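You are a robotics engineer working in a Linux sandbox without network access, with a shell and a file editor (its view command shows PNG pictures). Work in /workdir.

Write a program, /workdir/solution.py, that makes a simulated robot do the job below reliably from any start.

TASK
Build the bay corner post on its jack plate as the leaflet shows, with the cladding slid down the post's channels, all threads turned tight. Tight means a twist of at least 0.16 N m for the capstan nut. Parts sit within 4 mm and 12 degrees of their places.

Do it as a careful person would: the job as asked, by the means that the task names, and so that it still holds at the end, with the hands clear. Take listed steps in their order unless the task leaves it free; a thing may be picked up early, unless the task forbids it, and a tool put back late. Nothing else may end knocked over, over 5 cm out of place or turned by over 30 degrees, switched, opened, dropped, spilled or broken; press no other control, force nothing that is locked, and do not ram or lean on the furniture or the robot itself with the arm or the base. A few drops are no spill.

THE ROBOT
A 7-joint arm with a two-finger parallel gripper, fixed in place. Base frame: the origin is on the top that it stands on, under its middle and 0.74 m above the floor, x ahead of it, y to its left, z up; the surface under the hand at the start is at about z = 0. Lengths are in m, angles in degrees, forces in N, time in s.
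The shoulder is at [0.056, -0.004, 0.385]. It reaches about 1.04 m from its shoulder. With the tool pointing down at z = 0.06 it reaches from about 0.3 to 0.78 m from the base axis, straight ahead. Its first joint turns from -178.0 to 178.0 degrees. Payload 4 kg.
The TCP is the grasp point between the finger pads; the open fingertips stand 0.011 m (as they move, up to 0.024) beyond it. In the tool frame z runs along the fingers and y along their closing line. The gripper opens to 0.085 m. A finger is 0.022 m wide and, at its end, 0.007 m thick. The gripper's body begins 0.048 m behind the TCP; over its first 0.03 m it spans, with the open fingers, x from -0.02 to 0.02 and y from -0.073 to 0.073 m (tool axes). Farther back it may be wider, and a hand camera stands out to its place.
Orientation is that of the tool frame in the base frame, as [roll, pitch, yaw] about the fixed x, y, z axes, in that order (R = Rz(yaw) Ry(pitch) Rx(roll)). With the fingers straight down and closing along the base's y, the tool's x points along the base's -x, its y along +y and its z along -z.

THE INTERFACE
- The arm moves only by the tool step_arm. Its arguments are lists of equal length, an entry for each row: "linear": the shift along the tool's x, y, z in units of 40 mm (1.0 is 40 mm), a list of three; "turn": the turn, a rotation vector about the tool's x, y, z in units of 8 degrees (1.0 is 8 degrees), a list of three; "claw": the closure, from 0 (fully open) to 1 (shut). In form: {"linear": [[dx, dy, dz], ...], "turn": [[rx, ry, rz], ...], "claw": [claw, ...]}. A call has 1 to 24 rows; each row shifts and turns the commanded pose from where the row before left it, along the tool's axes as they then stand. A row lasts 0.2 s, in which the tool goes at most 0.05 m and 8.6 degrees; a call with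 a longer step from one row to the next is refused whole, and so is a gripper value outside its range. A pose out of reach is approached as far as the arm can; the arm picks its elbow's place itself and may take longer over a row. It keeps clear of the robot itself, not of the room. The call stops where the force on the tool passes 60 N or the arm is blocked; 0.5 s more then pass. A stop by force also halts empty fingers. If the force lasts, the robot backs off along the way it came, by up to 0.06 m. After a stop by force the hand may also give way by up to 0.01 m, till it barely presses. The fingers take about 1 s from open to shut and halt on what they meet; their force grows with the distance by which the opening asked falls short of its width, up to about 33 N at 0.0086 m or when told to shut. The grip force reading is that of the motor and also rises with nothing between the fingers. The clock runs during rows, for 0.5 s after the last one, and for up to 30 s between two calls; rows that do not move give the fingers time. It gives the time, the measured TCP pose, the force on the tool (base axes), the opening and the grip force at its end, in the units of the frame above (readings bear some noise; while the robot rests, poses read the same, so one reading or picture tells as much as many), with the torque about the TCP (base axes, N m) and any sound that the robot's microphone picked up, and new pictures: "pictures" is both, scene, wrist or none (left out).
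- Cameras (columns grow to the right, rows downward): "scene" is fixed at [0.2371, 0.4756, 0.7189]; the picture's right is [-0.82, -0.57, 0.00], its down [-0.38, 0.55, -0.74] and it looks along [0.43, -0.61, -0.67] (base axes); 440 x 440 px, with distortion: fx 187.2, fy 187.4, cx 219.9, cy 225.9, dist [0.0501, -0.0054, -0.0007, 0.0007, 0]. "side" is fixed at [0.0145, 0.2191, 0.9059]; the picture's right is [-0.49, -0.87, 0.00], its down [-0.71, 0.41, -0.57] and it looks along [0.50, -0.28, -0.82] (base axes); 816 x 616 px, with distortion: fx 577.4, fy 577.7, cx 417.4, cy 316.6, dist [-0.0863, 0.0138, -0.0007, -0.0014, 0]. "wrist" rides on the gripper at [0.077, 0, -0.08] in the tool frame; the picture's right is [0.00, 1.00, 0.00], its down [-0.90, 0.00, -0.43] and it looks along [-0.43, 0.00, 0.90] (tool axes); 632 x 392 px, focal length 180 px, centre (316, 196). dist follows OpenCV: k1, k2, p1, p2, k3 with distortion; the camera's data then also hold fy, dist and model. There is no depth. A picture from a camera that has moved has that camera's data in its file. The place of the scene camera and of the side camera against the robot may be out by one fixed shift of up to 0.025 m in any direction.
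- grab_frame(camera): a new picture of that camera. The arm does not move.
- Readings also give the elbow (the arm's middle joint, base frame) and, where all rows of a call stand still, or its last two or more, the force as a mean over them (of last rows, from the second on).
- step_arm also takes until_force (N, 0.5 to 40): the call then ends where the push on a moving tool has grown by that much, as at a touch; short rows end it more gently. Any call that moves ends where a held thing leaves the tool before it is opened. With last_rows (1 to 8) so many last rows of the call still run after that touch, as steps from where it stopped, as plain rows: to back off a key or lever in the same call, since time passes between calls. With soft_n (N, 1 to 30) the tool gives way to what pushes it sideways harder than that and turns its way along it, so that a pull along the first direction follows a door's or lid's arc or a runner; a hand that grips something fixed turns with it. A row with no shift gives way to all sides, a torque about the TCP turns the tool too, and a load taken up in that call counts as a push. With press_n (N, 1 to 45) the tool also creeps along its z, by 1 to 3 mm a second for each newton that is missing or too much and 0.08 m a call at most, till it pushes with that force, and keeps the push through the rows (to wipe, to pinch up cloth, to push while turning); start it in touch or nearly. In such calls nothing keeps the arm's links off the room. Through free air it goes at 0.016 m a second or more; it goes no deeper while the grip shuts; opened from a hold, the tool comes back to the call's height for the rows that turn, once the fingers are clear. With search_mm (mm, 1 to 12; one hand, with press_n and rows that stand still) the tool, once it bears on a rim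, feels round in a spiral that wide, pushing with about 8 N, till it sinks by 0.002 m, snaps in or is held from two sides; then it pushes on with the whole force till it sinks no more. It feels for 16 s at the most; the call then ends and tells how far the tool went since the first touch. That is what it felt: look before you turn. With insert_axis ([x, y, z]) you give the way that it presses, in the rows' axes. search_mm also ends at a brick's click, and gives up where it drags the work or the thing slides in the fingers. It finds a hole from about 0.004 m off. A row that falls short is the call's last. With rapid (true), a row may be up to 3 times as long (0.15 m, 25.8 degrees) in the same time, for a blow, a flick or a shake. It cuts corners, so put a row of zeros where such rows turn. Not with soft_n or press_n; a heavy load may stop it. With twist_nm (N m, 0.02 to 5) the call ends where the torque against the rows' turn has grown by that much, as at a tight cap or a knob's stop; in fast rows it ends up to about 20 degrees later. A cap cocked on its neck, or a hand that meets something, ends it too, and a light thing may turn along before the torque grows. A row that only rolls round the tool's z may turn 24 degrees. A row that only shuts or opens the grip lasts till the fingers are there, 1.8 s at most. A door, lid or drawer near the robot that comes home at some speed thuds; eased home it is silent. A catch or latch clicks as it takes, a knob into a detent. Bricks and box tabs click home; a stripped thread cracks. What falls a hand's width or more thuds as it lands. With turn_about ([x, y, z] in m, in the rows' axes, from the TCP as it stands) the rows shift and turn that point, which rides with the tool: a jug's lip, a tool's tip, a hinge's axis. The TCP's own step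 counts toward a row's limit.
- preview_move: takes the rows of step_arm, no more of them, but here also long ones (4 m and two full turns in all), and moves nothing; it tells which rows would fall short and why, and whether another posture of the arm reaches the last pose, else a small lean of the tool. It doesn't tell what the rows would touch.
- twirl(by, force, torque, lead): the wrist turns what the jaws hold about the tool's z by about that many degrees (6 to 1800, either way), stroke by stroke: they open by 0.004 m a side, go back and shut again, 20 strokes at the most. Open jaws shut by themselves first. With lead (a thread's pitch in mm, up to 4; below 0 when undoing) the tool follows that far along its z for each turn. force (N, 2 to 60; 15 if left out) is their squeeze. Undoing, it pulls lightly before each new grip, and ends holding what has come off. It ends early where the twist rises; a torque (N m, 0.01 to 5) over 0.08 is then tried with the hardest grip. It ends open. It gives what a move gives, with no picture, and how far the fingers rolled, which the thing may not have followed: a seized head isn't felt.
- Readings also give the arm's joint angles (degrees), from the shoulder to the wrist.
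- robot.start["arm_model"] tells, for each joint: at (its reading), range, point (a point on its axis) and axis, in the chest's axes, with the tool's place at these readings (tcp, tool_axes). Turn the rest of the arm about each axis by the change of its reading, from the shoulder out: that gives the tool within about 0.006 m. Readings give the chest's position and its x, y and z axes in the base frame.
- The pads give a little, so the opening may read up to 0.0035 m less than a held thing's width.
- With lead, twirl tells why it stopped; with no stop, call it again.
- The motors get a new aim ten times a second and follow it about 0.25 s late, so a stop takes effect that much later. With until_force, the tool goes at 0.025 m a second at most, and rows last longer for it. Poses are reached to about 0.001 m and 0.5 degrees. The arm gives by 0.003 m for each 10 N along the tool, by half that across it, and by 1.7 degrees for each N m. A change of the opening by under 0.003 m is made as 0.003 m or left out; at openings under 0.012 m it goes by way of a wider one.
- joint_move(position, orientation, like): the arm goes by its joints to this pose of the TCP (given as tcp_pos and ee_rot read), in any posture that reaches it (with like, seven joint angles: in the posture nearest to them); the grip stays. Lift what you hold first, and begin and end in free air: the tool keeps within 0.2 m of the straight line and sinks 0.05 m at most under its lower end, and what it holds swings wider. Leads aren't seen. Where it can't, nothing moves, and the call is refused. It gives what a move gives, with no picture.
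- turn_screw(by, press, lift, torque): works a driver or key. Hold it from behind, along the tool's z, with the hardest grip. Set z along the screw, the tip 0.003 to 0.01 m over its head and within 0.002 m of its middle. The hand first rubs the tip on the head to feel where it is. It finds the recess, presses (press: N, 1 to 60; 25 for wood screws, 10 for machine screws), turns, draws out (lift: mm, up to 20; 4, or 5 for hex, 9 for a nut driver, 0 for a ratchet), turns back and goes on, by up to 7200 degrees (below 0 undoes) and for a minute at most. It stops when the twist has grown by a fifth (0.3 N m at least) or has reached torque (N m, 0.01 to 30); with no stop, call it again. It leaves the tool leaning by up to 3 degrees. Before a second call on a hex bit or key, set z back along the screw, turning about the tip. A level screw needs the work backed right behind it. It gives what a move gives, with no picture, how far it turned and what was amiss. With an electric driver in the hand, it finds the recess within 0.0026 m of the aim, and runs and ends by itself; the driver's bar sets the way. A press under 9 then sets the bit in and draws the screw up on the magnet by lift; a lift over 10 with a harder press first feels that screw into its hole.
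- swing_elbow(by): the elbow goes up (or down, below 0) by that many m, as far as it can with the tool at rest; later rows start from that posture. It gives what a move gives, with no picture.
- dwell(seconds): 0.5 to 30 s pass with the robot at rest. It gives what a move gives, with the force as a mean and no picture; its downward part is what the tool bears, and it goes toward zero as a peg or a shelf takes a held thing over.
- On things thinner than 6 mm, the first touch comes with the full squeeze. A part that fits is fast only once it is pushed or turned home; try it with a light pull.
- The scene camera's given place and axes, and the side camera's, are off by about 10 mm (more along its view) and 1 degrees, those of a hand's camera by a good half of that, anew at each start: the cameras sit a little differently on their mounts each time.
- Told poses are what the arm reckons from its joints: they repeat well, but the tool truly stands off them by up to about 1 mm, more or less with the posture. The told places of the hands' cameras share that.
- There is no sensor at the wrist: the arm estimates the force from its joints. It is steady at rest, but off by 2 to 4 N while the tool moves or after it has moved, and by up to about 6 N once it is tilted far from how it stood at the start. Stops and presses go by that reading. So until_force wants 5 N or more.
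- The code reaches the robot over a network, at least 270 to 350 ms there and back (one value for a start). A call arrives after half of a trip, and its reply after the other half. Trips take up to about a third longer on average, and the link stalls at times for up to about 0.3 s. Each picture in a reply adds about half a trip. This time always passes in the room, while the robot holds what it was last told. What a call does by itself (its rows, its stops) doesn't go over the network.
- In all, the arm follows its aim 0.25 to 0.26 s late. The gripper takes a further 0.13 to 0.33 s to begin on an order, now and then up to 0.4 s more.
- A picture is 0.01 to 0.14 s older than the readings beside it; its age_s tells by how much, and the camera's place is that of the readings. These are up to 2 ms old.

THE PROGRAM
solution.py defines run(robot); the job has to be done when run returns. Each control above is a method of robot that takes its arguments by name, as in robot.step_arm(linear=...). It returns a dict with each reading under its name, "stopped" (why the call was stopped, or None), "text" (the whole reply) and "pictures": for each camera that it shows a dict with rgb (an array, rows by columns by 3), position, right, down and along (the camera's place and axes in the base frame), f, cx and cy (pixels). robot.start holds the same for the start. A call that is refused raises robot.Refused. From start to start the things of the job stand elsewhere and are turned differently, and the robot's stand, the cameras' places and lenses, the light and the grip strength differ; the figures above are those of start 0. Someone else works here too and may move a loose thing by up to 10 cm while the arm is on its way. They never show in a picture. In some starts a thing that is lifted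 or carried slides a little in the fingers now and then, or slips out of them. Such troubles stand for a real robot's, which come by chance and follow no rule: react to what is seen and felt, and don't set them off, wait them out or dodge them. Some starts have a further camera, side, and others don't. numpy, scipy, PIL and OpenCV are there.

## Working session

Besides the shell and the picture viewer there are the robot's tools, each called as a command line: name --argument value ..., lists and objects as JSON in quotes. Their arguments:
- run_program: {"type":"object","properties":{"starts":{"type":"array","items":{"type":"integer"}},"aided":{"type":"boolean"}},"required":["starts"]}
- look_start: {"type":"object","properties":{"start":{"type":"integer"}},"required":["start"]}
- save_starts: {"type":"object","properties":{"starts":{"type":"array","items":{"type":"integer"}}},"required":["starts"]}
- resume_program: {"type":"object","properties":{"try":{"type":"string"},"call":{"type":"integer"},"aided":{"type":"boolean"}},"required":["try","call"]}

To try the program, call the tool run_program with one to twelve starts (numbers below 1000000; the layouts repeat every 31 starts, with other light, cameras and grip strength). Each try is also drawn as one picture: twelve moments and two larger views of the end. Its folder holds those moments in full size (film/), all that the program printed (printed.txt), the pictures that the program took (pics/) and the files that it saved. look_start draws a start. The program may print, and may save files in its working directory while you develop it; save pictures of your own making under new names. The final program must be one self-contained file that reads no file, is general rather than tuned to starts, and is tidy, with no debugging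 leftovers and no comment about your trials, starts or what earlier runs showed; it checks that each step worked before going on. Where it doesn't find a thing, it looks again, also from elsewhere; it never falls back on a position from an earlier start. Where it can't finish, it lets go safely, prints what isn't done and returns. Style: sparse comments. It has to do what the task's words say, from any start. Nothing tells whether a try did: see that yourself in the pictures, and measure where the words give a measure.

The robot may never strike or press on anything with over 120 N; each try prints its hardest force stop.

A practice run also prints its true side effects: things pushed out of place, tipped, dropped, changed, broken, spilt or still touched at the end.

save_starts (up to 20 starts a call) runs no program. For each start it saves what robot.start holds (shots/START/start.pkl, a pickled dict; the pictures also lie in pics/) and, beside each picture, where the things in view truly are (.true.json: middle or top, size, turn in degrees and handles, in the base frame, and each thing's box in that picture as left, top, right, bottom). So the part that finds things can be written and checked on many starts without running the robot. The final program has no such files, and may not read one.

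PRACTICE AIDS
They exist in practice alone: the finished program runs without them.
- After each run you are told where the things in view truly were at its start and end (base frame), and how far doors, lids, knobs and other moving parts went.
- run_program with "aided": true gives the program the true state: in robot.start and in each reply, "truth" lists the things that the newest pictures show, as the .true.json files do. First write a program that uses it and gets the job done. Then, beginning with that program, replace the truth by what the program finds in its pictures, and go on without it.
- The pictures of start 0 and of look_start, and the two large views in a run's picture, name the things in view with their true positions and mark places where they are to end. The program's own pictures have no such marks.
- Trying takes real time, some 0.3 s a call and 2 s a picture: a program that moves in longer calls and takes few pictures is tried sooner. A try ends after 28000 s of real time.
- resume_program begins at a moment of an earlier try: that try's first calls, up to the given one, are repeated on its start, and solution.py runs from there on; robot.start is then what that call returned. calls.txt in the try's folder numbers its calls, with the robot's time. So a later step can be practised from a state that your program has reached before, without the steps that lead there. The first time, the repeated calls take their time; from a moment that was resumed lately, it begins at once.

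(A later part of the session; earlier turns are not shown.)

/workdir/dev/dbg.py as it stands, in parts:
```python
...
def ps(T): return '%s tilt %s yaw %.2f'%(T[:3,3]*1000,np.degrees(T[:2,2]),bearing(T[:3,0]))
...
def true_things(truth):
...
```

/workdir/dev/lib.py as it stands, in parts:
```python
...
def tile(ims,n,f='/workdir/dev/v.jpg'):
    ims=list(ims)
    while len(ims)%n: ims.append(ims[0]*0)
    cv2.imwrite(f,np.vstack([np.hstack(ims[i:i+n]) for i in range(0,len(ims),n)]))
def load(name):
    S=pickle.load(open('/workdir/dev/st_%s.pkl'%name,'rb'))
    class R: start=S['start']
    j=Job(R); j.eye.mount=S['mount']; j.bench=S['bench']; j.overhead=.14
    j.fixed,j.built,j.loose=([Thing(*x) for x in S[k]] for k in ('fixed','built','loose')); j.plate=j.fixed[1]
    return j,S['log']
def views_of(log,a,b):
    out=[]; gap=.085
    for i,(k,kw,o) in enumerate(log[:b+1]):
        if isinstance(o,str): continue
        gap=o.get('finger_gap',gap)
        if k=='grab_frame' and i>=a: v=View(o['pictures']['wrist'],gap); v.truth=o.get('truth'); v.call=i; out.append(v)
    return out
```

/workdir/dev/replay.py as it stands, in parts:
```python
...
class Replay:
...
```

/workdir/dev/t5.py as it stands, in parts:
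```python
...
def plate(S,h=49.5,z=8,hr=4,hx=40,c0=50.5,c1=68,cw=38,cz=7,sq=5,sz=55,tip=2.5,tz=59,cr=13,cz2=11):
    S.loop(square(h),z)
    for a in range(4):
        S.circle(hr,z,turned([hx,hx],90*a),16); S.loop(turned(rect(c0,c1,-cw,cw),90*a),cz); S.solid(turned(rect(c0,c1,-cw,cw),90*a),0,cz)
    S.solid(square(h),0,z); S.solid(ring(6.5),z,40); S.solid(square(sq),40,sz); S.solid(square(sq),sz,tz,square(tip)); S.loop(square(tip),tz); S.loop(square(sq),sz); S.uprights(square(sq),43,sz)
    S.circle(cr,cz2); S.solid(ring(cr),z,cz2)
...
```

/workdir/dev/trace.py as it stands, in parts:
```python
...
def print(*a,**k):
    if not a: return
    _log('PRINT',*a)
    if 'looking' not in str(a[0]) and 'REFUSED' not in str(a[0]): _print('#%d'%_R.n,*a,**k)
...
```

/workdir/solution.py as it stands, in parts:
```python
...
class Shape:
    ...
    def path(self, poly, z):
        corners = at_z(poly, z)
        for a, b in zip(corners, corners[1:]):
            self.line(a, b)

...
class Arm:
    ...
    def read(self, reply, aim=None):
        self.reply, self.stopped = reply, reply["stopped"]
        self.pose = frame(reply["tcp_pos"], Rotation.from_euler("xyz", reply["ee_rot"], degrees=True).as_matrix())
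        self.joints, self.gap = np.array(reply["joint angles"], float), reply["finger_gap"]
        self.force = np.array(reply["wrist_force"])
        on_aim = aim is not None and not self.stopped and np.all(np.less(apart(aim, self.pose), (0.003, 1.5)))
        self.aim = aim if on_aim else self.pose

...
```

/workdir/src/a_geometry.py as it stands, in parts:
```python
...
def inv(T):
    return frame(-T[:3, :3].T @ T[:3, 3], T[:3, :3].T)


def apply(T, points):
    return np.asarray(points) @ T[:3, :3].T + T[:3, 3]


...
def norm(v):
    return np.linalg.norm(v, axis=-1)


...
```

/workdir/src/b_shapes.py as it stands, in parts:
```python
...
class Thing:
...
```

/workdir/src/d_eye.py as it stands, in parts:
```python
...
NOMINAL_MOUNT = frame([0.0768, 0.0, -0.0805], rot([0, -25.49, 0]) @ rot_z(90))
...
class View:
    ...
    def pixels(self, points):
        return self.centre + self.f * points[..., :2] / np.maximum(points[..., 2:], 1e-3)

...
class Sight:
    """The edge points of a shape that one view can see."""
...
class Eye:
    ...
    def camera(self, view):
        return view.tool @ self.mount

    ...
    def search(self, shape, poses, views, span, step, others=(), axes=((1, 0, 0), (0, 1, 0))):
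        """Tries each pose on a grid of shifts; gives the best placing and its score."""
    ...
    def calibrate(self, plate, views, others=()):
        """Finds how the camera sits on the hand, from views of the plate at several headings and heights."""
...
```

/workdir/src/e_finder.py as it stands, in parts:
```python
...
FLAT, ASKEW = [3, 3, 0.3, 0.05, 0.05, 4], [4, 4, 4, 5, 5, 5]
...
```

run_program --starts '[200,201,202,203,204,205,206,207,208,209,210,211]' --aided true

```text
start 200: the program ran to its end; ended at 841 s after 297 calls; force stops 0; side effects: none; picture: runs/025_start200/film.png
truly, at the start (base frame, m): thrust washer middle [0.661, -0.309, 0.004], turned -151.0 degrees; post foot middle [0.397, -0.125, 0.015], turned 91.0 degrees; corner post middle [0.521, -0.086, 0.055], turned 175.0 degrees; frame adaptor middle [0.789, -0.338, 0.055], turned 142.0 degrees; frame adaptor middle [0.699, -0.237, 0.055], turned -35.0 degrees; corner cover middle [0.676, -0.129, 0.055], turned -129.0 degrees; post head middle [0.49, -0.416, 0.02], turned -133.0 degrees; capstan nut middle [0.454, -0.27, 0.009], turned 138.0 degrees; leaflet middle [0.726, 0.11, 0.133], turned -38.0 degrees; jack plate middle [0.573, -0.205, 0.03], turned -45.0 degrees
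truly, at the end (base frame, m): thrust washer middle [0.573, -0.206, 0.036], turned -83.0 degrees; post foot middle [0.573, -0.205, 0.055], turned 136.0 degrees; corner post middle [0.574, -0.205, 0.101], turned 136.0 degrees; frame adaptor middle [0.598, -0.227, 0.101], turned -44.0 degrees; frame adaptor middle [0.597, -0.182, 0.101], turned 46.0 degrees; corner cover middle [0.567, -0.205, 0.101], turned 136.0 degrees; post head middle [0.575, -0.205, 0.158], turned -134.0 degrees; capstan nut middle [0.573, -0.205, 0.023], turned 137.0 degrees; jack plate middle [0.573, -0.205, 0.03], turned -46.0 degrees; leaflet middle [0.726, 0.11, 0.133], turned -38.0 degrees
#295 The post is built.

start 201: the program ran to its end; ended at 1015 s after 358 calls; force stops 0; side effects: none; picture: runs/025_start201/film.png
truly, at the start (base frame, m): thrust washer middle [0.393, -0.029, 0.004], turned 112.0 degrees; post foot middle [0.467, 0.092, 0.015], turned 29.0 degrees; corner post middle [0.305, 0.541, 0.055], turned 30.0 degrees; frame adaptor middle [0.324, 0.066, 0.055], turned 53.0 degrees; frame adaptor middle [0.531, -0.125, 0.055], turned -133.0 degrees; corner cover middle [0.337, 0.422, 0.055], turned -167.0 degrees; post head middle [0.317, -0.207, 0.02], turned -3.0 degrees; capstan nut middle [0.215, -0.038, 0.009], turned -176.0 degrees; leaflet middle [0.659, 0.184, 0.133], turned -90.0 degrees; jack plate middle [0.31, 0.2, 0.03], turned -90.0 degrees
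truly, at the end (base frame, m): thrust washer middle [0.31, 0.2, 0.036], turned 142.0 degrees; post foot middle [0.31, 0.2, 0.055], turned 1.0 degrees; corner post middle [0.309, 0.2, 0.101], turned 1.0 degrees; frame adaptor middle [0.31, 0.169, 0.101], turned -89.0 degrees; frame adaptor middle [0.341, 0.201, 0.101], turned 1.0 degrees; corner cover middle [0.304, 0.206, 0.101], turned 91.0 degrees; post head middle [0.309, 0.201, 0.158], turned 1.0 degrees; capstan nut middle [0.31, 0.2, 0.023], turned 111.0 degrees; jack plate middle [0.31, 0.2, 0.03], turned -91.0 degrees; leaflet middle [0.661, 0.185, 0.133], turned -89.0 degrees
#356 The post is built.

start 202: the program ran to its end; ended at 819 s after 268 calls; force stops 0; side effects: none; picture: runs/025_start202/film.png
truly, at the start (base frame, m): thrust washer middle [0.567, 0.149, 0.004], turned 171.0 degrees; post foot middle [0.495, 0.291, 0.015], turned 60.0 degrees; corner post middle [0.728, 0.107, 0.055], turned 176.0 degrees; frame adaptor middle [0.501, -0.122, 0.055], turned -92.0 degrees; frame adaptor middle [0.44, -0.247, 0.055], turned 20.0 degrees; corner cover middle [0.689, 0.002, 0.055], turned 97.0 degrees; post head middle [0.328, -0.021, 0.02], turned -173.0 degrees; capstan nut middle [0.616, 0.108, 0.009], turned 50.0 degrees; jack plate middle [0.502, 0.064, 0.03], turned -135.0 degrees
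truly, at the end (base frame, m): thrust washer middle [0.503, 0.064, 0.036], turned 141.0 degrees; post foot middle [0.503, 0.064, 0.055], turned 45.0 degrees; corner post middle [0.504, 0.064, 0.101], turned 135.0 degrees; frame adaptor middle [0.481, 0.042, 0.101], turned -135.0 degrees; frame adaptor middle [0.527, 0.041, 0.101], turned -45.0 degrees; corner cover middle [0.503, 0.071, 0.101], turned 45.0 degrees; post head middle [0.504, 0.064, 0.158], turned -135.0 degrees; capstan nut middle [0.502, 0.064, 0.023], turned -100.0 degrees; jack plate middle [0.502, 0.064, 0.03], turned -136.0 degrees; leaflet middle [0.717, -0.209, 0.133], turned -136.0 degrees
#266 The post is built.

start 203: the program ran to its end; ended at 1239 s after 455 calls; force stops 0; side effects: none; picture: runs/025_start203/film.png
truly, at the start (base frame, m): thrust washer middle [0.41, 0.08, 0.004], turned 89.0 degrees; post foot middle [0.877, 0.297, 0.015], turned -105.0 degrees; corner post middle [0.777, 0.1, 0.055], turned -78.0 degrees; frame adaptor middle [0.547, -0.121, 0.055], turned -45.0 degrees; frame adaptor middle [0.579, 0.047, 0.055], turned 73.0 degrees; corner cover middle [0.698, 0.034, 0.055], turned 140.0 degrees; post head middle [0.273, -0.172, 0.02], turned 10.0 degrees; capstan nut middle [0.469, 0.041, 0.009], turned -29.0 degrees; leaflet middle [0.86, -0.073, 0.133], turned -138.0 degrees
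truly, at the end (base frame, m): thrust washer middle [0.609, 0.17, 0.036], turned 83.0 degrees; post foot middle [0.608, 0.169, 0.055], turned -45.0 degrees; corner post middle [0.608, 0.169, 0.101], turned 134.0 degrees; frame adaptor middle [0.631, 0.146, 0.101], turned -45.0 degrees; frame adaptor middle [0.585, 0.146, 0.101], turned -136.0 degrees; corner cover middle [0.608, 0.176, 0.101], turned 44.0 degrees; post head middle [0.609, 0.169, 0.158], turned 44.0 degrees; capstan nut middle [0.608, 0.17, 0.023], turned 9.0 degrees; jack plate middle [0.608, 0.17, 0.03], turned -136.0 degrees; leaflet middle [0.86, -0.073, 0.133], turned -138.0 degrees
#453 The post is built.

start 204: the program ran to its end; ended at 808 s after 275 calls; force stops 0; side effects: none; picture: runs/025_start204/film.png
truly, at the start (base frame, m): thrust washer middle [0.51, 0.168, 0.004], turned 87.0 degrees; post foot middle [0.368, 0.377, 0.015], turned -136.0 degrees; corner post middle [0.261, 0.656, 0.055], turned -48.0 degrees; frame adaptor middle [0.399, 0.215, 0.055], turned 20.0 degrees; frame adaptor middle [0.451, -0.133, 0.055], turned -26.0 degrees; corner cover middle [0.227, 0.513, 0.055], turned -44.0 degrees; post head middle [0.328, -0.166, 0.02], turned 18.0 degrees; capstan nut middle [0.179, 0.064, 0.009], turned 61.0 degrees; jack plate middle [0.31, 0.2, 0.03], turned -90.0 degrees
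truly, at the end (base frame, m): thrust washer middle [0.309, 0.2, 0.036], turned 83.0 degrees; post foot middle [0.31, 0.201, 0.055], turned 180.0 degrees; corner post middle [0.31, 0.201, 0.101], turned -90.0 degrees; frame adaptor middle [0.31, 0.169, 0.101], turned -90.0 degrees; frame adaptor middle [0.342, 0.201, 0.101], turned 0.0 degrees; corner cover middle [0.305, 0.206, 0.101], turned 90.0 degrees; post head middle [0.31, 0.202, 0.158], turned 90.0 degrees; capstan nut middle [0.31, 0.2, 0.023], turned -179.0 degrees; jack plate middle [0.31, 0.2, 0.03], turned -91.0 degrees; leaflet middle [0.666, 0.169, 0.133], turned -88.0 degrees
#273 The post is built.

start 205: the program ran to its end; ended at 950 s after 326 calls; force stops 0; side effects: none; picture: runs/025_start205/film.png
truly, at the start (base frame, m): thrust washer middle [0.497, 0.167, 0.004], turned 51.0 degrees; post foot middle [0.18, 0.175, 0.015], turned -45.0 degrees; corner post middle [0.191, 0.504, 0.055], turned 5.0 degrees; frame adaptor middle [0.48, 0.366, 0.055], turned 115.0 degrees; frame adaptor middle [0.633, 0.304, 0.055], turned -160.0 degrees; corner cover middle [0.316, 0.294, 0.055], turned -27.0 degrees; post head middle [0.699, 0.115, 0.02], turned -31.0 degrees; capstan nut middle [0.886, 0.34, 0.009], turned 106.0 degrees; jack plate middle [0.45, 0.26, 0.03], turned 0.0 degrees; leaflet middle [0.527, 0.579, 0.133], turned -13.0 degrees
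truly, at the end (base frame, m): thrust washer middle [0.45, 0.261, 0.036], turned 143.0 degrees; post foot middle [0.45, 0.261, 0.055], turned -89.0 degrees; corner post middle [0.45, 0.261, 0.101], turned -89.0 degrees; frame adaptor middle [0.45, 0.293, 0.101], turned 91.0 degrees; frame adaptor middle [0.482, 0.261, 0.101], turned 1.0 degrees; corner cover middle [0.445, 0.255, 0.101], turned -179.0 degrees; post head middle [0.451, 0.261, 0.158], turned 1.0 degrees; capstan nut middle [0.45, 0.26, 0.023], turned 164.0 degrees; jack plate middle [0.45, 0.26, 0.03], turned -1.0 degrees; leaflet middle [0.527, 0.579, 0.133], turned -13.0 degrees
#324 The post is built.

start 206: the program ran to its end; ended at 1347 s after 484 calls; force stops 0; side effects: none; picture: runs/025_start206/film.png
truly, at the start (base frame, m): thrust washer middle [0.262, 0.188, 0.004], turned -173.0 degrees; post foot middle [0.709, 0.404, 0.015], turned -60.0 degrees; corner post middle [0.604, 0.471, 0.055], turned 56.0 degrees; frame adaptor middle [0.439, 0.198, 0.055], turned -123.0 degrees; frame adaptor middle [0.28, 0.344, 0.055], turned -108.0 degrees; corner cover middle [0.572, 0.175, 0.055], turned 171.0 degrees; post head middle [0.302, -0.131, 0.02], turned -167.0 degrees; capstan nut middle [0.504, 0.112, 0.009], turned 84.0 degrees; jack plate middle [0.502, 0.276, 0.03], turned -135.0 degrees
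truly, at the end (base frame, m): thrust washer middle [0.502, 0.276, 0.036], turned -166.0 degrees; post foot middle [0.502, 0.275, 0.055], turned -45.0 degrees; corner post middle [0.502, 0.275, 0.101], turned 45.0 degrees; frame adaptor middle [0.48, 0.252, 0.101], turned -135.0 degrees; frame adaptor middle [0.525, 0.252, 0.101], turned -45.0 degrees; corner cover middle [0.503, 0.283, 0.101], turned 45.0 degrees; post head middle [0.503, 0.275, 0.158], turned -135.0 degrees; capstan nut middle [0.502, 0.276, 0.023], turned 113.0 degrees; jack plate middle [0.502, 0.276, 0.03], turned -136.0 degrees; leaflet middle [0.796, 0.116, 0.133], turned -132.0 degrees
#482 The post is built.

start 207: the program ran to its end; ended at 601 s after 218 calls; force stops 0; side effects: none; picture: runs/025_start207/film.png
truly, at the start (base frame, m): thrust washer middle [0.497, -0.054, 0.004], turned -15.0 degrees; post foot middle [0.706, 0.368, 0.015], turned -76.0 degrees; corner post middle [0.707, 0.216, 0.055], turned 47.0 degrees; frame adaptor middle [0.229, -0.203, 0.055], turned -41.0 degrees; frame adaptor middle [0.436, 0.04, 0.055], turned 143.0 degrees; corner cover middle [0.657, 0.061, 0.055], turned 128.0 degrees; post head middle [0.318, -0.049, 0.02], turned -53.0 degrees; capstan nut middle [0.426, -0.148, 0.009], turned -157.0 degrees; jack plate middle [0.573, 0.135, 0.03], turned -135.0 degrees
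truly, at the end (base frame, m): thrust washer middle [0.573, 0.135, 0.036], turned 15.0 degrees; post foot middle [0.572, 0.135, 0.055], turned -45.0 degrees; corner post middle [0.572, 0.135, 0.101], turned 45.0 degrees; frame adaptor middle [0.595, 0.113, 0.101], turned -45.0 degrees; frame adaptor middle [0.549, 0.113, 0.101], turned -135.0 degrees; corner cover middle [0.572, 0.143, 0.101], turned 45.0 degrees; post head middle [0.572, 0.136, 0.158], turned -45.0 degrees; capstan nut middle [0.573, 0.135, 0.023], turned -124.0 degrees; jack plate middle [0.573, 0.135, 0.03], turned -136.0 degrees; leaflet middle [0.798, -0.146, 0.133], turned -137.0 degrees
#216 The post is built.

start 208: the program ran to its end; ended at 679 s after 240 calls; force stops 0; side effects: none; picture: runs/025_start208/film.png
truly, at the start (base frame, m): thrust washer middle [0.575, 0.098, 0.004], turned 44.0 degrees; post foot middle [0.347, 0.335, 0.015], turned -58.0 degrees; corner post middle [0.19, 0.422, 0.055], turned 118.0 degrees; frame adaptor middle [0.65, 0.292, 0.055], turned 86.0 degrees; frame adaptor middle [0.543, 0.462, 0.055], turned -79.0 degrees; corner cover middle [0.182, 0.246, 0.055], turned -162.0 degrees; post head middle [0.64, 0.495, 0.02], turned -93.0 degrees; capstan nut middle [0.464, 0.156, 0.009], turned 55.0 degrees; jack plate middle [0.5, 0.31, 0.03], turned 0.0 degrees; leaflet middle [0.523, 0.658, 0.133], turned 1.0 degrees
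truly, at the end (base frame, m): thrust washer middle [0.501, 0.31, 0.036], turned 71.0 degrees; post foot middle [0.5, 0.31, 0.055], turned -91.0 degrees; corner post middle [0.5, 0.309, 0.101], turned -1.0 degrees; frame adaptor middle [0.532, 0.308, 0.101], turned -1.0 degrees; frame adaptor middle [0.5, 0.341, 0.101], turned 90.0 degrees; corner cover middle [0.494, 0.304, 0.101], turned 180.0 degrees; post head middle [0.5, 0.309, 0.158], turned -91.0 degrees; capstan nut middle [0.5, 0.31, 0.023], turned 53.0 degrees; jack plate middle [0.5, 0.31, 0.03], turned -1.0 degrees; leaflet middle [0.523, 0.658, 0.133], turned 1.0 degrees
#238 The post is built.

start 209: the program ran to its end; ended at 743 s after 269 calls; force stops 0; side effects: none; picture: runs/025_start209/film.png
truly, at the start (base frame, m): thrust washer middle [0.364, 0.302, 0.004], turned -70.0 degrees; post foot middle [0.303, 0.138, 0.015], turned -8.0 degrees; corner post middle [0.396, 0.048, 0.055], turned 170.0 degrees; frame adaptor middle [0.406, 0.35, 0.055], turned 16.0 degrees; frame adaptor middle [0.638, 0.493, 0.055], turned 152.0 degrees; corner cover middle [0.209, 0.213, 0.055], turned 122.0 degrees; post head middle [0.577, 0.392, 0.02], turned -53.0 degrees; capstan nut middle [0.479, 0.287, 0.009], turned 141.0 degrees; jack plate middle [0.417, 0.219, 0.03], turned 45.0 degrees
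truly, at the end (base frame, m): thrust washer middle [0.418, 0.22, 0.036], turned -37.0 degrees; post foot middle [0.417, 0.22, 0.055], turned -134.0 degrees; corner post middle [0.417, 0.22, 0.101], turned -134.0 degrees; frame adaptor middle [0.395, 0.243, 0.101], turned 136.0 degrees; frame adaptor middle [0.439, 0.244, 0.101], turned 45.0 degrees; corner cover middle [0.418, 0.213, 0.101], turned -134.0 degrees; post head middle [0.418, 0.22, 0.158], turned -45.0 degrees; capstan nut middle [0.417, 0.219, 0.023], turned 107.0 degrees; jack plate middle [0.417, 0.219, 0.03], turned 44.0 degrees; leaflet middle [0.215, 0.515, 0.133], turned 48.0 degrees
#267 The post is built.

start 210: the program ran to its end; ended at 740 s after 245 calls; force stops 0; side effects: none; picture: runs/025_start210/film.png
truly, at the start (base frame, m): thrust washer middle [0.395, 0.086, 0.004], turned -138.0 degrees; post foot middle [0.194, 0.278, 0.015], turned -14.0 degrees; corner post middle [0.306, 0.44, 0.055], turned -13.0 degrees; frame adaptor middle [0.435, 0.383, 0.055], turned -71.0 degrees; frame adaptor middle [0.413, 0.002, 0.055], turned -163.0 degrees; corner cover middle [0.442, 0.531, 0.055], turned -114.0 degrees; post head middle [0.357, -0.174, 0.02], turned -157.0 degrees; capstan nut middle [0.288, 0.15, 0.009], turned -110.0 degrees; jack plate middle [0.31, 0.3, 0.03], turned -90.0 degrees; leaflet middle [0.647, 0.363, 0.133], turned -84.0 degrees
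truly, at the end (base frame, m): thrust washer middle [0.31, 0.3, 0.036], turned -49.0 degrees; post foot middle [0.31, 0.3, 0.055], turned 90.0 degrees; corner post middle [0.31, 0.301, 0.101], turned 1.0 degrees; frame adaptor middle [0.31, 0.269, 0.101], turned -89.0 degrees; frame adaptor middle [0.342, 0.302, 0.101], turned 3.0 degrees; corner cover middle [0.304, 0.306, 0.101], turned 91.0 degrees; post head middle [0.31, 0.301, 0.158], turned 1.0 degrees; capstan nut middle [0.31, 0.3, 0.023], turned -80.0 degrees; jack plate middle [0.31, 0.3, 0.03], turned -91.0 degrees; leaflet middle [0.647, 0.363, 0.133], turned -84.0 degrees
#243 The post is built.

start 211: the program ran to its end; ended at 1158 s after 308 calls; force stops 0; side effects: none; picture: runs/025_start211/film.png
truly, at the start (base frame, m): thrust washer middle [0.661, -0.017, 0.004], turned 140.0 degrees; post foot middle [0.635, 0.198, 0.015], turned -9.0 degrees; corner post middle [0.751, 0.237, 0.055], turned 72.0 degrees; frame adaptor middle [0.339, -0.086, 0.055], turned 63.0 degrees; frame adaptor middle [0.578, -0.069, 0.055], turned 134.0 degrees; corner cover middle [0.678, 0.076, 0.055], turned 117.0 degrees; post head middle [0.285, -0.163, 0.02], turned 97.0 degrees; capstan nut middle [0.512, -0.232, 0.009], turned 17.0 degrees; jack plate middle [0.502, 0.064, 0.03], turned -135.0 degrees
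truly, at the end (base frame, m): thrust washer middle [0.503, 0.064, 0.036], turned -99.0 degrees; post foot middle [0.502, 0.064, 0.055], turned -45.0 degrees; corner post middle [0.502, 0.065, 0.101], turned 135.0 degrees; frame adaptor middle [0.339, -0.086, 0.055], turned 63.0 degrees; frame adaptor middle [0.578, -0.069, 0.055], turned 134.0 degrees; corner cover middle [0.68, 0.079, 0.055], turned 119.0 degrees; post head middle [0.285, -0.163, 0.02], turned 97.0 degrees; capstan nut middle [0.502, 0.064, 0.023], turned 44.0 degrees; jack plate middle [0.502, 0.064, 0.03], turned -136.0 degrees; leaflet middle [0.833, -0.116, 0.133], turned -134.0 degrees
#306 Stopped: the cover cannot be gripped. Not fitted: cover, adaptor, adaptor, head
```

```bash
cd /workdir; tail -42 runs/025_start211/dbg.txt | cut -c1-170; grep -E "PRINT|refind|find_on_stack|plan_shifting|insert .*False|REFUSED" runs/025_start201/dbg.txt | cut -c1-150
```

```text
PRINT the washer is not between the fingers; looking for it
#223 candidates washer (0, 0.008) [0.57 0.54 0.26 0.17] [-46.85 171.12   7.33] tilt [-0.  0.] yaw 135.04
#231 candidates washer (0, 0.008) [0.51 0.5  0.19 0.  ] [-48.26 172.83   7.31] tilt [-0.  0.] yaw 135.04
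#231 candidates washer (0.018, 0.03, 0.045) [0.44 0.32 0.2 ] [-49.81 174.75  17.33] tilt [-0.  0.] yaw 135.05
#231 inspect washer 0.53 [-45.94 171.78   3.27] tilt [-11.76  -1.55] yaw 134.04 ERR [ 0.6 -2.9  3.2] tilt 12/0
#239 candidates washer (0, 0.008) [0.52 0.47 0.12 0.11] [-47.71 170.07  -0.68] tilt [-0. -0.] yaw 135.04
#239 candidates washer (0.018, 0.03, 0.045) [0.37 0.22 0.21] [-43.8  170.84  17.17] tilt [ 0. -0.] yaw 135.05
#239 inspect washer 0.54 [-47.51 170.12   1.38] tilt [0.06 0.95] yaw 135.06 ERR [ 0.1 -1.3  1.4] tilt 1/0
#239 refind washer [-47.51 170.12   1.38] tilt [0.06 0.95] yaw 135.06
#239 plan_seating washer lean 0 w 36 play 16 goal 270
#248 pick washer t 1058 z 26.7 F [0.9, -0.1, 3.3] gap 34.8 stop 
#252    grip washer [0.81 0.79 0.82 0.39 0.39] d [-1.54  2.02  1.11] [-0.42  1.07  0.01] ERR [ 0.1 -2.1  1.5] tilt 1/1
#252 fit    plate q0.82 s0.81 d [0.04 0.05 0.24] [-0.    0.   -0.15]
#254    grip washer [0.76 0.75 0.75 0.75 0.76] d [-0.32  0.03  0.45] [ 0.24 -0.24  0.  ] ERR [-0.4 -2.5  0.5] tilt 0/1
#254 fit    plate q0.82 s0.82 d [ 0.26 -0.03  0.1 ] [ 0.    0.   -0.02]
#261 lower   8 t 1081 z 59.0 F [1.4, -0.8, 2.1] gap 33.6 stop stopped in row 7: the force on part z 32.4
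#261 insert washer True [ 1.66 -0.36 32.35] tilt [-0.    0.15] yaw -90.19
#265 fit    washer q0.76 s0.75 d [-0.98 -0.63 -1.95] [ 0.   -0.06 -0.  ]
#265 look_back washer [ 1.38 -0.61 30.41] tilt [0.04 0.11] yaw -90.19 ERR [-1.2 -3.  -1.6] tilt 0/0
#265 plan_seating foot lean 0 w 33 play 16 goal 180
#273 pick foot t 1099 z 35.4 F [1.7, -0.3, 3.9] gap 32.9 stop 
#277    grip foot [0.52 0.72 0.73 0.72 0.74] d [-1.33  1.69  7.12] [-0.32 -0.04 -0.14] ERR [ 1.4 -1.3  3.1] tilt 0/1
#277 fit    plate q0.80 s0.81 d [ 0.04  0.   -0.03] [0.   0.   0.17]
#279    grip foot [0.7  0.71 0.71 0.71 0.71] d [-0.31 -0.14  0.55] [-0.22 -0.04 -0.12] ERR [ 1.2 -1.9  1.9] tilt 0/1
#279 fit    plate q0.79 s0.81 d [-0.28 -0.    0.25] [-0.    0.    0.11]
#281 lower   8 t 1113 z 81.1 F [0.1, 0.0, 2.2] gap 32.9 stop stopped in row 6: the force on part z 42.1
#281 insert foot True [-0.28 -0.56 42.1 ] tilt [-0.18 -0.09] yaw -179.97
#285 fit    foot q0.75 s0.76 d [0.51 0.54 1.77] [-0.85 -0.02 -0.3 ]
#285 look_back foot [-0.86 -0.05 41.77] tilt [-0.59 -0.62] yaw 179.81 ERR [ 1.8 -1.5  1.8] tilt 1/0
#285 plan_seating post lean 10 w 54 play 16 goal 270
#294 pick post t 1134 z 102.7 F [-0.6, -1.8, 1.8] gap 54.0 stop 
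#299    grip post [0.39 0.43 0.4  0.43 0.41] d [ 3.8  -0.16  0.81] [0.82 2.74 0.83] ERR [3.3 2.7 5.5] tilt 3/1
#299 fit    foot q0.84 s0.70 d [ 1.09  1.18 -0.18] [-0.    0.   -0.23]
#301    grip post [0.79 0.79 0.42 0.43 0.4 ] d [-4.19  2.08  1.93] [-0.91 -2.03 -0.95] ERR [ 1.4 -1.3  3. ] tilt 2/2
#301 fit    foot q0.76 s0.67 d [ 1.03  0.46 -0.14] [-0.    0.    0.32]
#303 lower   8 t 1151 z 151.5 F [1.2, -0.7, -0.4] gap 54.0 stop stopped in row 7: the force on part z 48.8
#303 insert post True [-1.3  -1.28 48.76] tilt [-0.21  0.06] yaw -90.01
#306 fit    post q0.71 s0.61 d [-0.09 -0.76 -0.39] [-0.07 -0.14 -0.06]
#306 look_back post [-1.46 -1.37 48.37] tilt [-0.15 -0.09] yaw -90.07 ERR [ 1.3 -1.2  2.4] tilt 0/0
#306 plan_seating cover none
#306 plan_shifting cover none
PRINT Stopped: the cover cannot be gripped. Not fitted: cover, adaptor, adaptor, head
#28 plan_shifting nut lean 20 w 44 play 16 goal [-221.55 -156.59    0.  ] tilt [0. 0.] yaw -29.71
PRINT the nut slipped out of the fingers; looking for it
PRINT REFUSED joint_move {'position': [0.13793451741838514, 0.3807607422237942, 0.2650526497753515], 'orientation': [180.0, -12.000000000000004, 70.08
#61 refind nut [-224.19 -178.57   -0.68] tilt [-0.  0.] yaw 90.31
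PRINT the adaptor slipped out of the fingers; looking for it
#247 refind adaptor [ 74.71 119.5  -20.89] tilt [-20.61  53.46] yaw -163.18
#247 plan_shifting adaptor lean 59 w 54 play 16 goal [-192.24   62.6     0.  ] tilt [0. 0.] yaw -89.71
PRINT the head slipped out of the fingers; looking for it
#335 refind head [264.16  70.97   7.52] tilt [ 15.86 -27.45] yaw 120.19
PRINT The post is built.
```

```bash
cd /workdir; grep -vE "^#[0-9]+ (fit|   grip)" runs/025_start211/dbg.txt | head -75 | cut -c1-165
```

```text
#8 find_leaflet 3 views [-103.72  263.98   -0.36] tilt [ 0.05 -0.05] yaw 1.48
#18 calibrate True [-3.71 -4.67 -4.69] tilt [-0.73 -0.55] yaw -0.31
#18 find_leaflet 8 views [-105.83  264.95    3.09] tilt [-0.15  0.02] yaw 0.18
#28 candidates foot () [0.62 0.29 0.28 0.25] [-190.54   -2.7     0.79] tilt [0.02 0.05] yaw 35.96
#28 candidates head () [0.45 0.06 0.06 0.04] [312.91   5.84   0.63] tilt [-0.  0.] yaw 51.69
#36 candidates head (0, 0.008) [0.52 0.52 0.3  0.29] [314.19   4.04  -0.32] tilt [0. 0.] yaw 141.84
#36 candidates head (0.018, 0.03, 0.045) [0.32 0.28 0.25 0.22] [309.68   0.25  28.25] tilt [21.68 27.31] yaw 51.52
#36 inspect head 0.57 [314.35   7.02   5.12] tilt [ 0.16 -2.58] yaw 141.22 ERR [ 0.1 -1.9  5. ] tilt 3/0
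#36 candidates nut () [0.51 0.19 0.19 0.01] [203.64 216.18  -1.  ] tilt [-0.   -0.01] yaw -0.00
#36 candidates washer () [0.43 0.15 0.13 0.11] [-54.18 167.73  -0.73] tilt [0. 0.] yaw 0.00
#45 candidates washer (0, 0.008) [0.53 0.5  0.2  0.16] [-54.38 168.29   7.46] tilt [-0.  0.] yaw 135.04
#45 candidates washer (0.018, 0.03, 0.045) [0.38 0.25 0.  ] [-55.73 172.06  17.24] tilt [-0. -0.] yaw 135.04
#45 inspect washer 0.55 [-53.62 167.97   7.11] tilt [-7.39  2.46] yaw 134.54 ERR [-0.6 -2.1  7.1] tilt 8/0
#45 candidates cover () [0.5  0.24 0.18 0.13] [-138.27  122.53    1.06] tilt [ 0.02 -0.  ] yaw -107.98
#53 candidates cover (0, 0.008) [0.45 0.39 0.2  0.16] [-138.53  122.26    1.4 ] tilt [-0.03  0.01] yaw -109.08
#53 candidates cover (0.018, 0.03, 0.045) [0.27 0.13 0.09 0.05] [-139.86  125.5    17.97] tilt [-0.01 -0.02] yaw -111.10
#53 inspect cover 0.49 [-138.89  121.34    2.16] tilt [0.12 0.34] yaw -108.11 ERR [ 2.4 -0.1  2.2] tilt 0/0
#57 candidates cover (0, 0.008) [0.43 0.41 0.29 0.21] [-322.78  448.28   45.47] tilt [-57.27  -1.54] yaw -176.65
#57 candidates cover (0.018, 0.03, 0.045) [0.5  0.48 0.44 0.29] [-319.54  417.81   82.49] tilt [-57.3    0.03] yaw 174.97
#57 inspect cover 0.63 [-319.9   449.85   50.55] tilt [-57.19   2.4 ] yaw -89.90 ERR [404.9 -64.1  -6.9] tilt 92/0
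#57 candidates post () [0.43 0.07 0.06 0.05] [-300.11   54.11    0.23] tilt [ 0.02 -0.03] yaw 26.74
#65 candidates post (0, 0.008) [0.45 0.4  0.11 0.11] [-299.43   52.8     1.6 ] tilt [-0.02 -0.01] yaw -153.30
#65 candidates post (0.018, 0.03, 0.045) [0.16 0.1  0.07 0.07] [-295.03   48.48   18.02] tilt [0.   0.01] yaw -154.59
#65 inspect post 0.46 [-299.28   52.8     1.7 ] tilt [-0.11 -0.01] yaw -153.29 ERR [ 1.4 -1.2  1.7] tilt 0/0
#65 candidates adaptor () [0.47 0.41 0.27 0.21] [251.53  -0.09   0.39] tilt [0.01 0.01] yaw -162.26
#74 candidates adaptor (0, 0.008) [0.52 0.38 0.2  0.18] [251.22  -0.69   7.64] tilt [0.03 0.01] yaw -162.24
#74 candidates adaptor (0.018, 0.03, 0.045) [0.14 0.13 0.12 0.12] [224.75 -81.56  56.96] tilt [-33.26  46.65] yaw 35.49
#74 inspect adaptor 0.54 [250.26  -2.35   7.16] tilt [0.31 1.58] yaw -162.18 ERR [ 0.9 -0.6  7.6] tilt 2/0
#74 candidates adaptor () [0.41 0.27 0.21 0.1 ] [ 40.72 178.84   0.09] tilt [ 0.01 -0.02] yaw -91.30
#82 candidates adaptor (0, 0.008) [0.54 0.51 0.27 0.22] [ 39.73 177.97   0.3 ] tilt [ 0.01 -0.03] yaw -90.90
#82 candidates adaptor (0.018, 0.03, 0.045) [0.33 0.2  0.19 0.15] [ 39.38 179.75  17.38] tilt [0.   0.05] yaw -90.50
#82 inspect adaptor 0.55 [ 39.18 177.99   6.82] tilt [0.36 0.34] yaw -91.04 ERR [ 1.2 -0.6  7. ] tilt 0/0
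#82 plan_seating nut lean 0 w 44 play 16 goal 30
#86 confirm   nut True m0.47 ERR [-1.7 -1.8 -1.2] tilt 0/0
#90 confirm   nut True m0.46 ERR [-3.4 -1.8 -0.8] tilt 0/0
#94 pick nut t 435 z 24.7 F [0.9, -0.3, 2.5] gap 42.8 stop 
#107 lower   8 t 453 z 56.4 F [-0.4, 0.6, 0.8] gap 42.4 stop stopped in row 8: the force on part z 28.0
#107 insert nut True [ 1.38 -1.02 27.99] tilt [ 0.13 -0.08] yaw 29.97
#111 screw [ 1.38 -1.02 19.79] tilt [ 0.13 -0.08] yaw 29.97 t 645 z 48.2 F [0.6, 0.6, 0.5] gap 64.0 stop the twist at the wrist rose to
#114 look_back nut [ 1.43 -3.62 16.69] tilt [ 0.09 -0.23] yaw 29.96 ERR [-2.4 -0.8  2.5] tilt 0/0
#114 plan_seating washer lean 0 w 36 play 16 goal 150
#119 confirm   foot True m0.42 ERR [0.  0.1 0.9] tilt 0/0
#121 confirm   foot False m0.00 ERR [0.  0.1 0.9] tilt 0/0
#121 pick RAISED Lost('the foot has moved')
PRINT the foot has moved; looking for it
#133 candidates foot (0, 0.008) [0.57 0.57 0.26 0.23] [-190.29   -3.51    0.74] tilt [-0.   -0.01] yaw -144.24
#141 candidates foot (0, 0.008) [0.54 0.54 0.27 0.22] [-190.05   -3.35    0.67] tilt [-0.01 -0.02] yaw -144.08
#141 candidates foot (0.018, 0.03, 0.045) [0.39 0.32 0.19] [-192.12   -2.26   18.1 ] tilt [-0.   -0.01] yaw -144.39
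#141 inspect foot 0.56 [-188.     -3.06    5.06] tilt [-2.61 -0.84] yaw -144.17 ERR [-0.6 -0.8  5. ] tilt 3/0
#141 refind foot [-188.     -3.06    5.06] tilt [-2.61 -0.84] yaw -144.17
#141 plan_seating washer lean 0 w 36 play 16 goal 120
#145 confirm   foot True m0.47 ERR [ 2.3 -0.5  4.8] tilt 3/0
#149 confirm   washer False m0.24 ERR [5.5 0.4 6.9] tilt 8/0
#149 pick RAISED Lost('the washer has moved')
PRINT the washer has moved; looking for it
#160 candidates washer (0, 0.008) [ 0.55  0.54 -0.5  -0.5 ] [-54.98 169.16   7.29] tilt [-0. -0.] yaw 135.04
#168 candidates washer (0, 0.008) [0.52 0.51 0.25 0.21] [-54.48 168.85   7.41] tilt [-0.  0.] yaw 135.04
#168 candidates washer (0.018, 0.03, 0.045) [0.39 0.25 0.  ] [-57.19 169.41  17.08] tilt [-0.  0.] yaw 135.05
#168 inspect washer 0.54 [-53.73 167.99   7.16] tilt [-6.35  5.56] yaw 135.03 ERR [-0.5 -2.3  7.1] tilt 8/0
#168 refind washer [-53.73 167.99   7.16] tilt [-6.35  5.56] yaw 135.03
#168 plan_seating washer lean 0 w 36 play 16 goal 180
#174 confirm   washer True m0.47 ERR [ 4.8 -4.7  7.1] tilt 8/0
#176 confirm   washer True m0.33 ERR [ 5.6 -6.4  7.1] tilt 8/0
#182 pick RAISED Lost('the washer is not between the fingers')
PRINT the washer is not between the fingers; looking for it
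#193 candidates washer (0, 0.008) [ 0.58  0.52 -0.5  -0.5 ] [-47.95 169.63   7.34] tilt [-0.  0.] yaw 135.04
#201 candidates washer (0, 0.008) [0.54 0.52 0.24 0.  ] [-47.64 168.72   7.44] tilt [-0.  0.] yaw 135.04
#201 candidates washer (0.018, 0.03, 0.045) [0.38 0.23 0.  ] [-47.36 168.96  17.3 ] tilt [0. 0.] yaw 135.05
#201 inspect washer 0.56 [-46.53 168.73   6.83] tilt [-11.22  -0.31] yaw 133.94 ERR [-0.1 -2.4  6.8] tilt 11/0
#201 refind washer [-46.53 168.73   6.83] tilt [-11.22  -0.31] yaw 133.94
#201 plan_seating washer lean 0 w 36 play 16 goal 90
#207 confirm   washer True m0.47 ERR [4.4 3.6 6.6] tilt 11/0
#209 confirm   washer True m0.37 ERR [7.8 6.9 6.4] tilt 11/0
#212 pick RAISED Lost('the washer is not between the fingers')
PRINT the washer is not between the fingers; looking for it
```

```bash
cd /workdir; grep -h " calibrate" runs/02[345]*/dbg.txt | cut -c1-80; cd dev; cat > t39.py <<'EOF'
from lib import *
log=pickle.load(open('../runs/%s/log.pkl'%sys.argv[1],'rb'))
print({k:v for k,v in log[0][2]['pictures']['wrist'].items() if k!='rgb'})
V=views_of(log,0,18)
tile([(255*(v.rgb[...,::-1]/255)**.8).astype(np.uint8) for v in V[3:]],2)
print([v.grain for v in V])
EOF
python3 t39.py 025_start211
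```

```text
#22 calibrate True [ 6.58 -1.52 -2.36] tilt [-0.94 -0.24] yaw 0.28
#20 calibrate True [-3.78  5.59  0.12] tilt [-0.16  0.36] yaw 0.21
#18 calibrate True [ 1.75  1.54 11.5 ] tilt [ 0.28 -0.38] yaw -0.36
#19 calibrate True [-1.43 -5.67  9.24] tilt [-0.27  0.05] yaw 0.30
#18 calibrate True [-1.79 -0.64  7.95] tilt [-0.45  0.2 ] yaw -0.42
#18 calibrate True [-2.17 -2.   -2.42] tilt [ 0.34 -0.04] yaw 0.20
#18 calibrate True [-1.15  0.2   2.47] tilt [-0.32 -0.04] yaw -0.49
#19 calibrate True [-4.67  7.8   0.51] tilt [-0.07 -0.46] yaw 0.50
#18 calibrate True [-1.08  0.44  2.43] tilt [-0.33 -0.08] yaw -0.48
#18 calibrate True [ 2.91 -1.15 -4.18] tilt [0.62 0.53] yaw -0.44
#21 calibrate True [ 0.14 -2.41  5.46] tilt [ 0.33 -0.23] yaw 0.16
#18 calibrate True [-6.06 -2.84  3.74] tilt [-0.1   0.09] yaw 0.62
#18 calibrate True [-4.24 -5.6   6.36] tilt [-0.76  0.35] yaw 0.27
#21 calibrate True [-4.68  4.52  1.2 ] tilt [ 0.38 -0.89] yaw -0.01
#18 calibrate True [-2.63 -5.52 -0.56] tilt [-0.25  0.23] yaw 0.55
#19 calibrate True [ -4.71  -7.52 -10.53] tilt [-0.37 -0.26] yaw -0.65
#21 calibrate True [-1.15  0.67 -1.01] tilt [ 0.35 -0.34] yaw -0.02
#21 calibrate True [-1.92 -5.79  0.91] tilt [-0.39 -0.32] yaw -0.14
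#21 calibrate True [-2.24  0.62  5.89] tilt [ 0.34 -0.3 ] yaw 0.14
#18 calibrate True [-6.12  7.16 -3.5 ] tilt [ 0.07 -0.08] yaw 0.80
#18 calibrate True [-3.09 -1.62  7.59] tilt [ 0.26 -0.09] yaw 0.41
#18 calibrate True [-3.71 -4.67 -4.69] tilt [-0.73 -0.55] yaw -0.31
{'position': array([0.29, 0.32, 0.38]), 'right': array([-0.,  1.,  0.]), 'down': array([ 0.9 , -0.  ,  0.43]), 'along': array([ 0.43,  0.  , -0.9 ]), 'f': 180.4, 'cx': 316.0, 'cy': 196.0, 'age_s': 0.096}
[1.8100987672805786, 1.678809642791748, 1.5860158205032349, 1.3438339233398438, 1.425008773803711, 1.3818130493164062, 1.436834454536438, 1.2757480144500732]
```

View /workdir/dev/v.jpg

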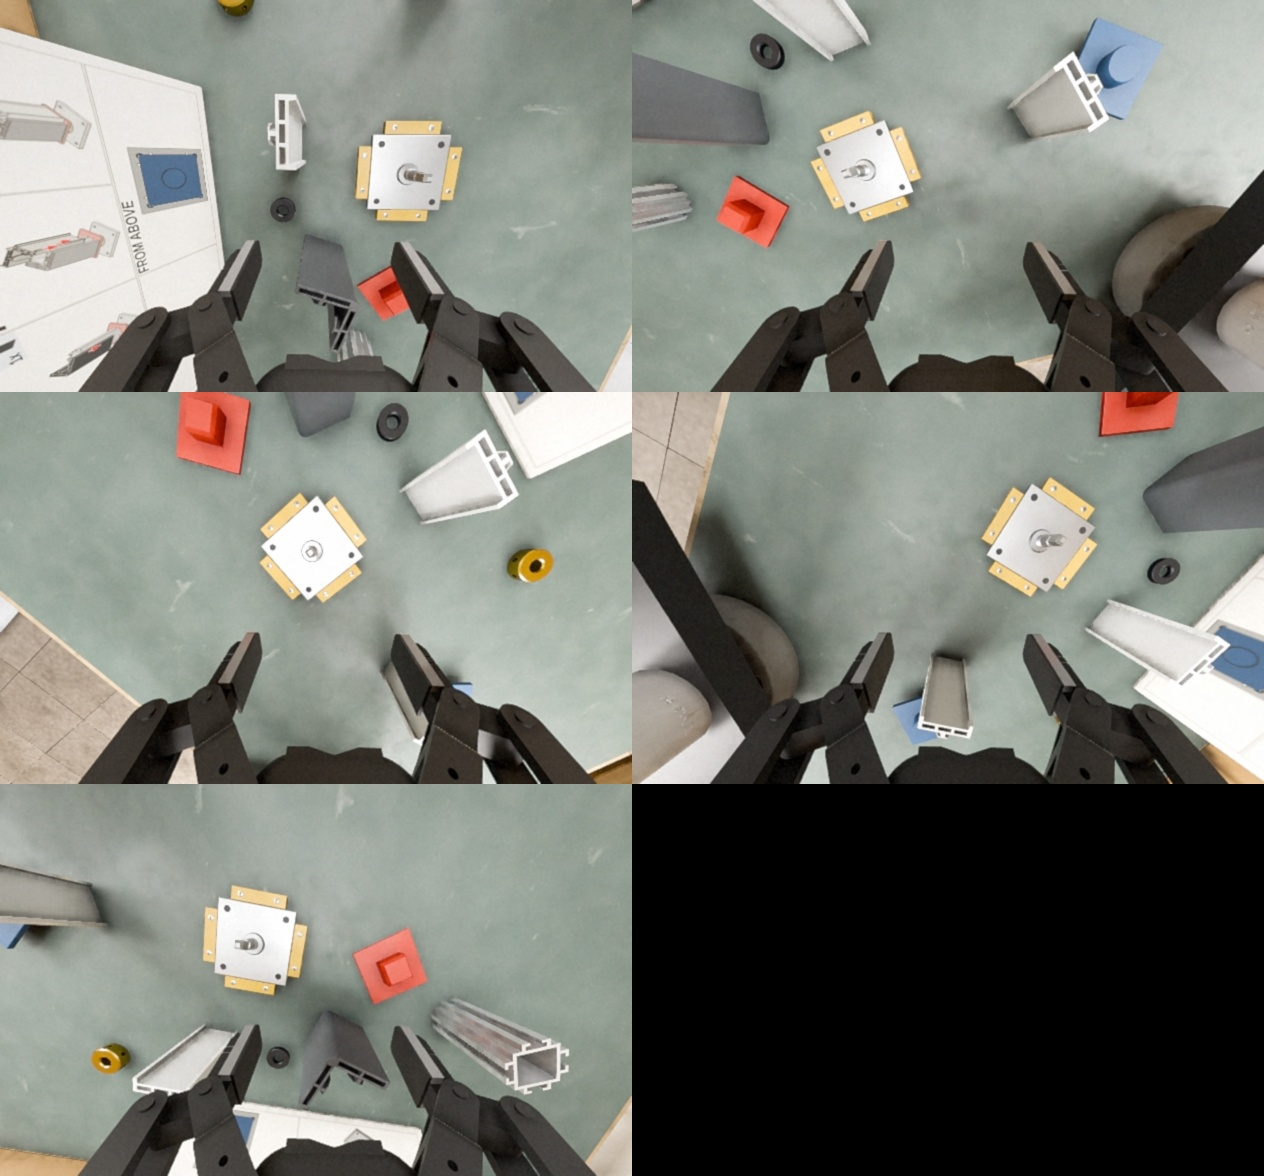

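```bash
cd /workdir/dev; cat > t40.py <<'EOF'
from lib import *
def truth_of(log,n=40):
    th=[]
    for *_,o in log[:n]:
        if isinstance(o,str): continue
        for t in true_things(o.get('truth') or []):
            same=[u for u in th if u.kind==t.kind]
            if len(same)<(2 if t.kind=='adaptor' else 1) and all(norm(u.middle-t.middle)>.02 for u in same): th.append(t)
    return th
if __name__=='__main__':
  log=pickle.load(open('../runs/%s/log.pkl'%sys.argv[1],'rb'))
  th=truth_of(log); P=[t for t in th if t.kind=='plate'][0]; print(ps(P.pose))
  V=views_of(log,0,18)[3:]
  eye=Eye(); plate=Thing('plate',P.pose)
  fit=Eye.fit
  def f2(s,shape,pose,views,*a,**k):
    r=fit(s,shape,pose,views,*a,**k); print('  fit',ps(r[0]),'%.2f'%r[1]); return r
  Eye.fit=f2
  adj=adjust
  import lib
  def a2(*a):
    r=adj(*a)
    if len(r[0])>20: print('adjust',r[1],r[0][:9],r[0][-1],'\n',r[0][9:-1].reshape(-1,6))
    return r
  lib.adjust=a2
  print(eye.calibrate(plate,V),ps(inv(NOMINAL_MOUNT)@eye.mount),ps(plate.pose))
  Eye.fit=fit
  for v in V:
    for t in th:
        if t.kind in('leaflet',): continue
        o=[u for u in th if u is not t]
        if len(Sight(v,eye.camera(v),t.shape,t.pose,o))<60: continue
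        g=eye.search(t.shape,[t.pose],[v],.008,.001,o)[0]
        p,q=eye.fit(t.shape,g,[v],FLAT,o); c=inv(eye.camera(v))
        print(v.call,t.kind,'%.2f'%q,v.pixels(apply(c,t.middle)).round(),v.pixels(apply(c@p,t.shape.middle))-v.pixels(apply(c,t.middle)))
EOF
python3 t40.py 025_start211
```

```text
[502.  64.   0.] tilt [0. 0.] yaw -135.00
  fit [499.13  76.86  -0.92] tilt [ 0.1  -0.88] yaw -135.22 0.86
  fit [492.1   67.12  -4.74] tilt [ 0.81 -0.25] yaw -135.18 0.87
  fit [494.96  53.91  -3.27] tilt [0.35 0.74] yaw -135.18 0.93
  fit [510.66  53.51  -1.5 ] tilt [-0.58  0.6 ] yaw -135.12 0.86
  fit [511.8   65.55  -4.65] tilt [-0.67 -0.44] yaw -135.15 0.92
adjust 0.7941584247359972 [ 0.19 -0.2   0.79  0.   -0.03  0.    0.07  0.02 -0.01] -0.2568948574910803 
 [[-0.11 -0.65  0.14  0.04 -0.01 -0.  ]
 [-0.01  0.52  0.02 -0.03 -0.   -0.  ]
 [ 0.12  0.1  -0.03 -0.01  0.01  0.  ]
 [ 0.03 -0.62  0.06  0.04  0.   -0.01]
 [-0.03  0.64 -0.2  -0.04 -0.    0.01]]
True [-5.34 -4.81 -2.04] tilt [-0.8 -0.5] yaw -0.29 [501.73  63.59   0.  ] tilt [0. 0.] yaw -135.07
10 washer 0.63 [283. 210.] [-0.02 -1.03]
10 foot 0.88 [394. 297.] [ 0.24 -0.01]
10 adaptor 0.87 [291. 139.] [-0.09  0.01]
10 cover 0.68 [319. 282.] [-0.62 -0.52]
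10 plate 0.80 [415. 176.] [ 0.81 -0.48]
12 washer 0.73 [135.  53.] [ 0.6  -0.65]
12 foot 0.89 [112. 215.] [-0.3   0.07]
12 post 0.69 [-29. 214.] [-0.72 -0.94]
12 adaptor 0.82 [414. 109.] [ 0.55 -0.39]
12 adaptor 0.86 [181.   7.] [-0.32 -0.49]
12 cover 0.62 [ 50. 111.] [-0.57 -0.76]
12 head 0.62 [475.  72.] [ 1.77 -0.7 ]
12 plate 0.82 [226. 171.] [-0.28 -0.22]
14 washer 0.68 [391.  30.] [0.66 0.57]
14 foot 0.73 [207.  31.] [-0.52 -0.08]
14 adaptor 0.79 [445.  98.] [-0.03  0.06]
14 cover 0.83 [314. -41.] [ 0.3  -0.89]
14 nut 0.78 [528. 172.] [0.42 0.47]
14 plate 0.87 [311. 159.] [0.2  0.37]
16 washer 0.75 [531. 178.] [-0.49  0.67]
16 foot 0.92 [519. -11.] [ 0.66 -0.69]
16 adaptor 0.60 [314. 295.] [-2.2  5.3]
16 adaptor 0.77 [506. 244.] [-0.52 -0.27]
16 cover 0.92 [611.  88.] [0.62 0.18]
16 head 0.84 [294. 325.] [-0.34  0.43]
16 plate 0.79 [416. 148.] [0.58 0.45]
18 washer 0.70 [279. 274.] [-0.68 -0.38]
18 foot 0.68 [393. 185.] [ 0.11 -0.32]
18 post 0.78 [483. 251.] [-0.54  0.53]
18 adaptor 0.39 [ 29. 113.] [-7.8 -0.5]
18 cover 0.66 [337. 273.] [-0.17  0.01]
18 head 0.84 [ -2. 119.] [-2.1  -1.11]
18 nut 0.74 [111. 274.] [-0.55 -0.33]
18 plate 0.85 [248. 160.] [-1.04 -0.06]
```

```bash
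cd /workdir/dev; cat > mkcal.py <<'EOF'
"stores calibration inputs of runs: initial plate pose, the calibration views, other survey views, truth"
from replay import *
import glob
import numpy as np
for d in sys.argv[1:]:
    run=os.path.basename(d.rstrip('/'))
    if os.path.exists('/workdir/dev/cal/%s.pkl'%run): continue
    log=pickle.load(open('/workdir/runs/'+run+'/log.pkl','rb'))
    ns={}; exec(compile(open('/workdir/runs/'+run+'/solution.py').read(),'sol','exec'),ns)
    ns['Spy'].save=lambda s:None; os.makedirs('/tmp/rp',exist_ok=True); os.chdir('/tmp/rp')
    R=Replay(log,60); out={}
    def cal(s,plate,views,others=()):
        out.update(plate=plate.pose,n=len(views),call=R.i); raise Halt
    ns['Eye'].calibrate=cal
    with contextlib.redirect_stdout(io.StringIO()):
        try: ns['run'](R)
        except Halt: pass
    out['log']=log[:70]
    pickle.dump(out,open('/workdir/dev/cal/%s.pkl'%run,'wb')); print(run,out['n'],out['call'],flush=True)
EOF
mkdir -p cal; export OMP_NUM_THREADS=1 OPENBLAS_NUM_THREADS=1; time (python3 mkcal.py ../runs/025_* > a.txt 2>&1 & python3 mkcal.py ../runs/02[34]_* ../runs/016_*  > b.txt 2>&1; wait); cat a.txt b.txt | tr '\n' ';'; du -sh cal; df -h /workdir | tail -1
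```

```text
025_start200 5 21;025_start201 5 18;025_start202 5 18;025_start203 5 21;025_start204 5 18;025_start205 5 19;025_start206 5 21;025_start207 5 21;025_start208 5 21;025_start209 5 18;025_start210 5 18;025_start211 5 18;023_start14 5 22;023_start19 5 20;023_start23 5 18;023_start26 5 19;023_start27 5 18;023_start3 5 18;023_start30 5 18;023_start9 5 19;024_start30 5 18;024_start61 5 18;016_start0 5 19;016_start12 5 18;016_start13 5 22;016_start14 5 22;016_start15 5 18;016_start17 5 21;016_start18 5 18;016_start3 5 18;615M	cal
/dev/vda        252G  9.6G   72G  12% /
real	0m53.967s
user	1m25.238s
sys	0m3.696s
```

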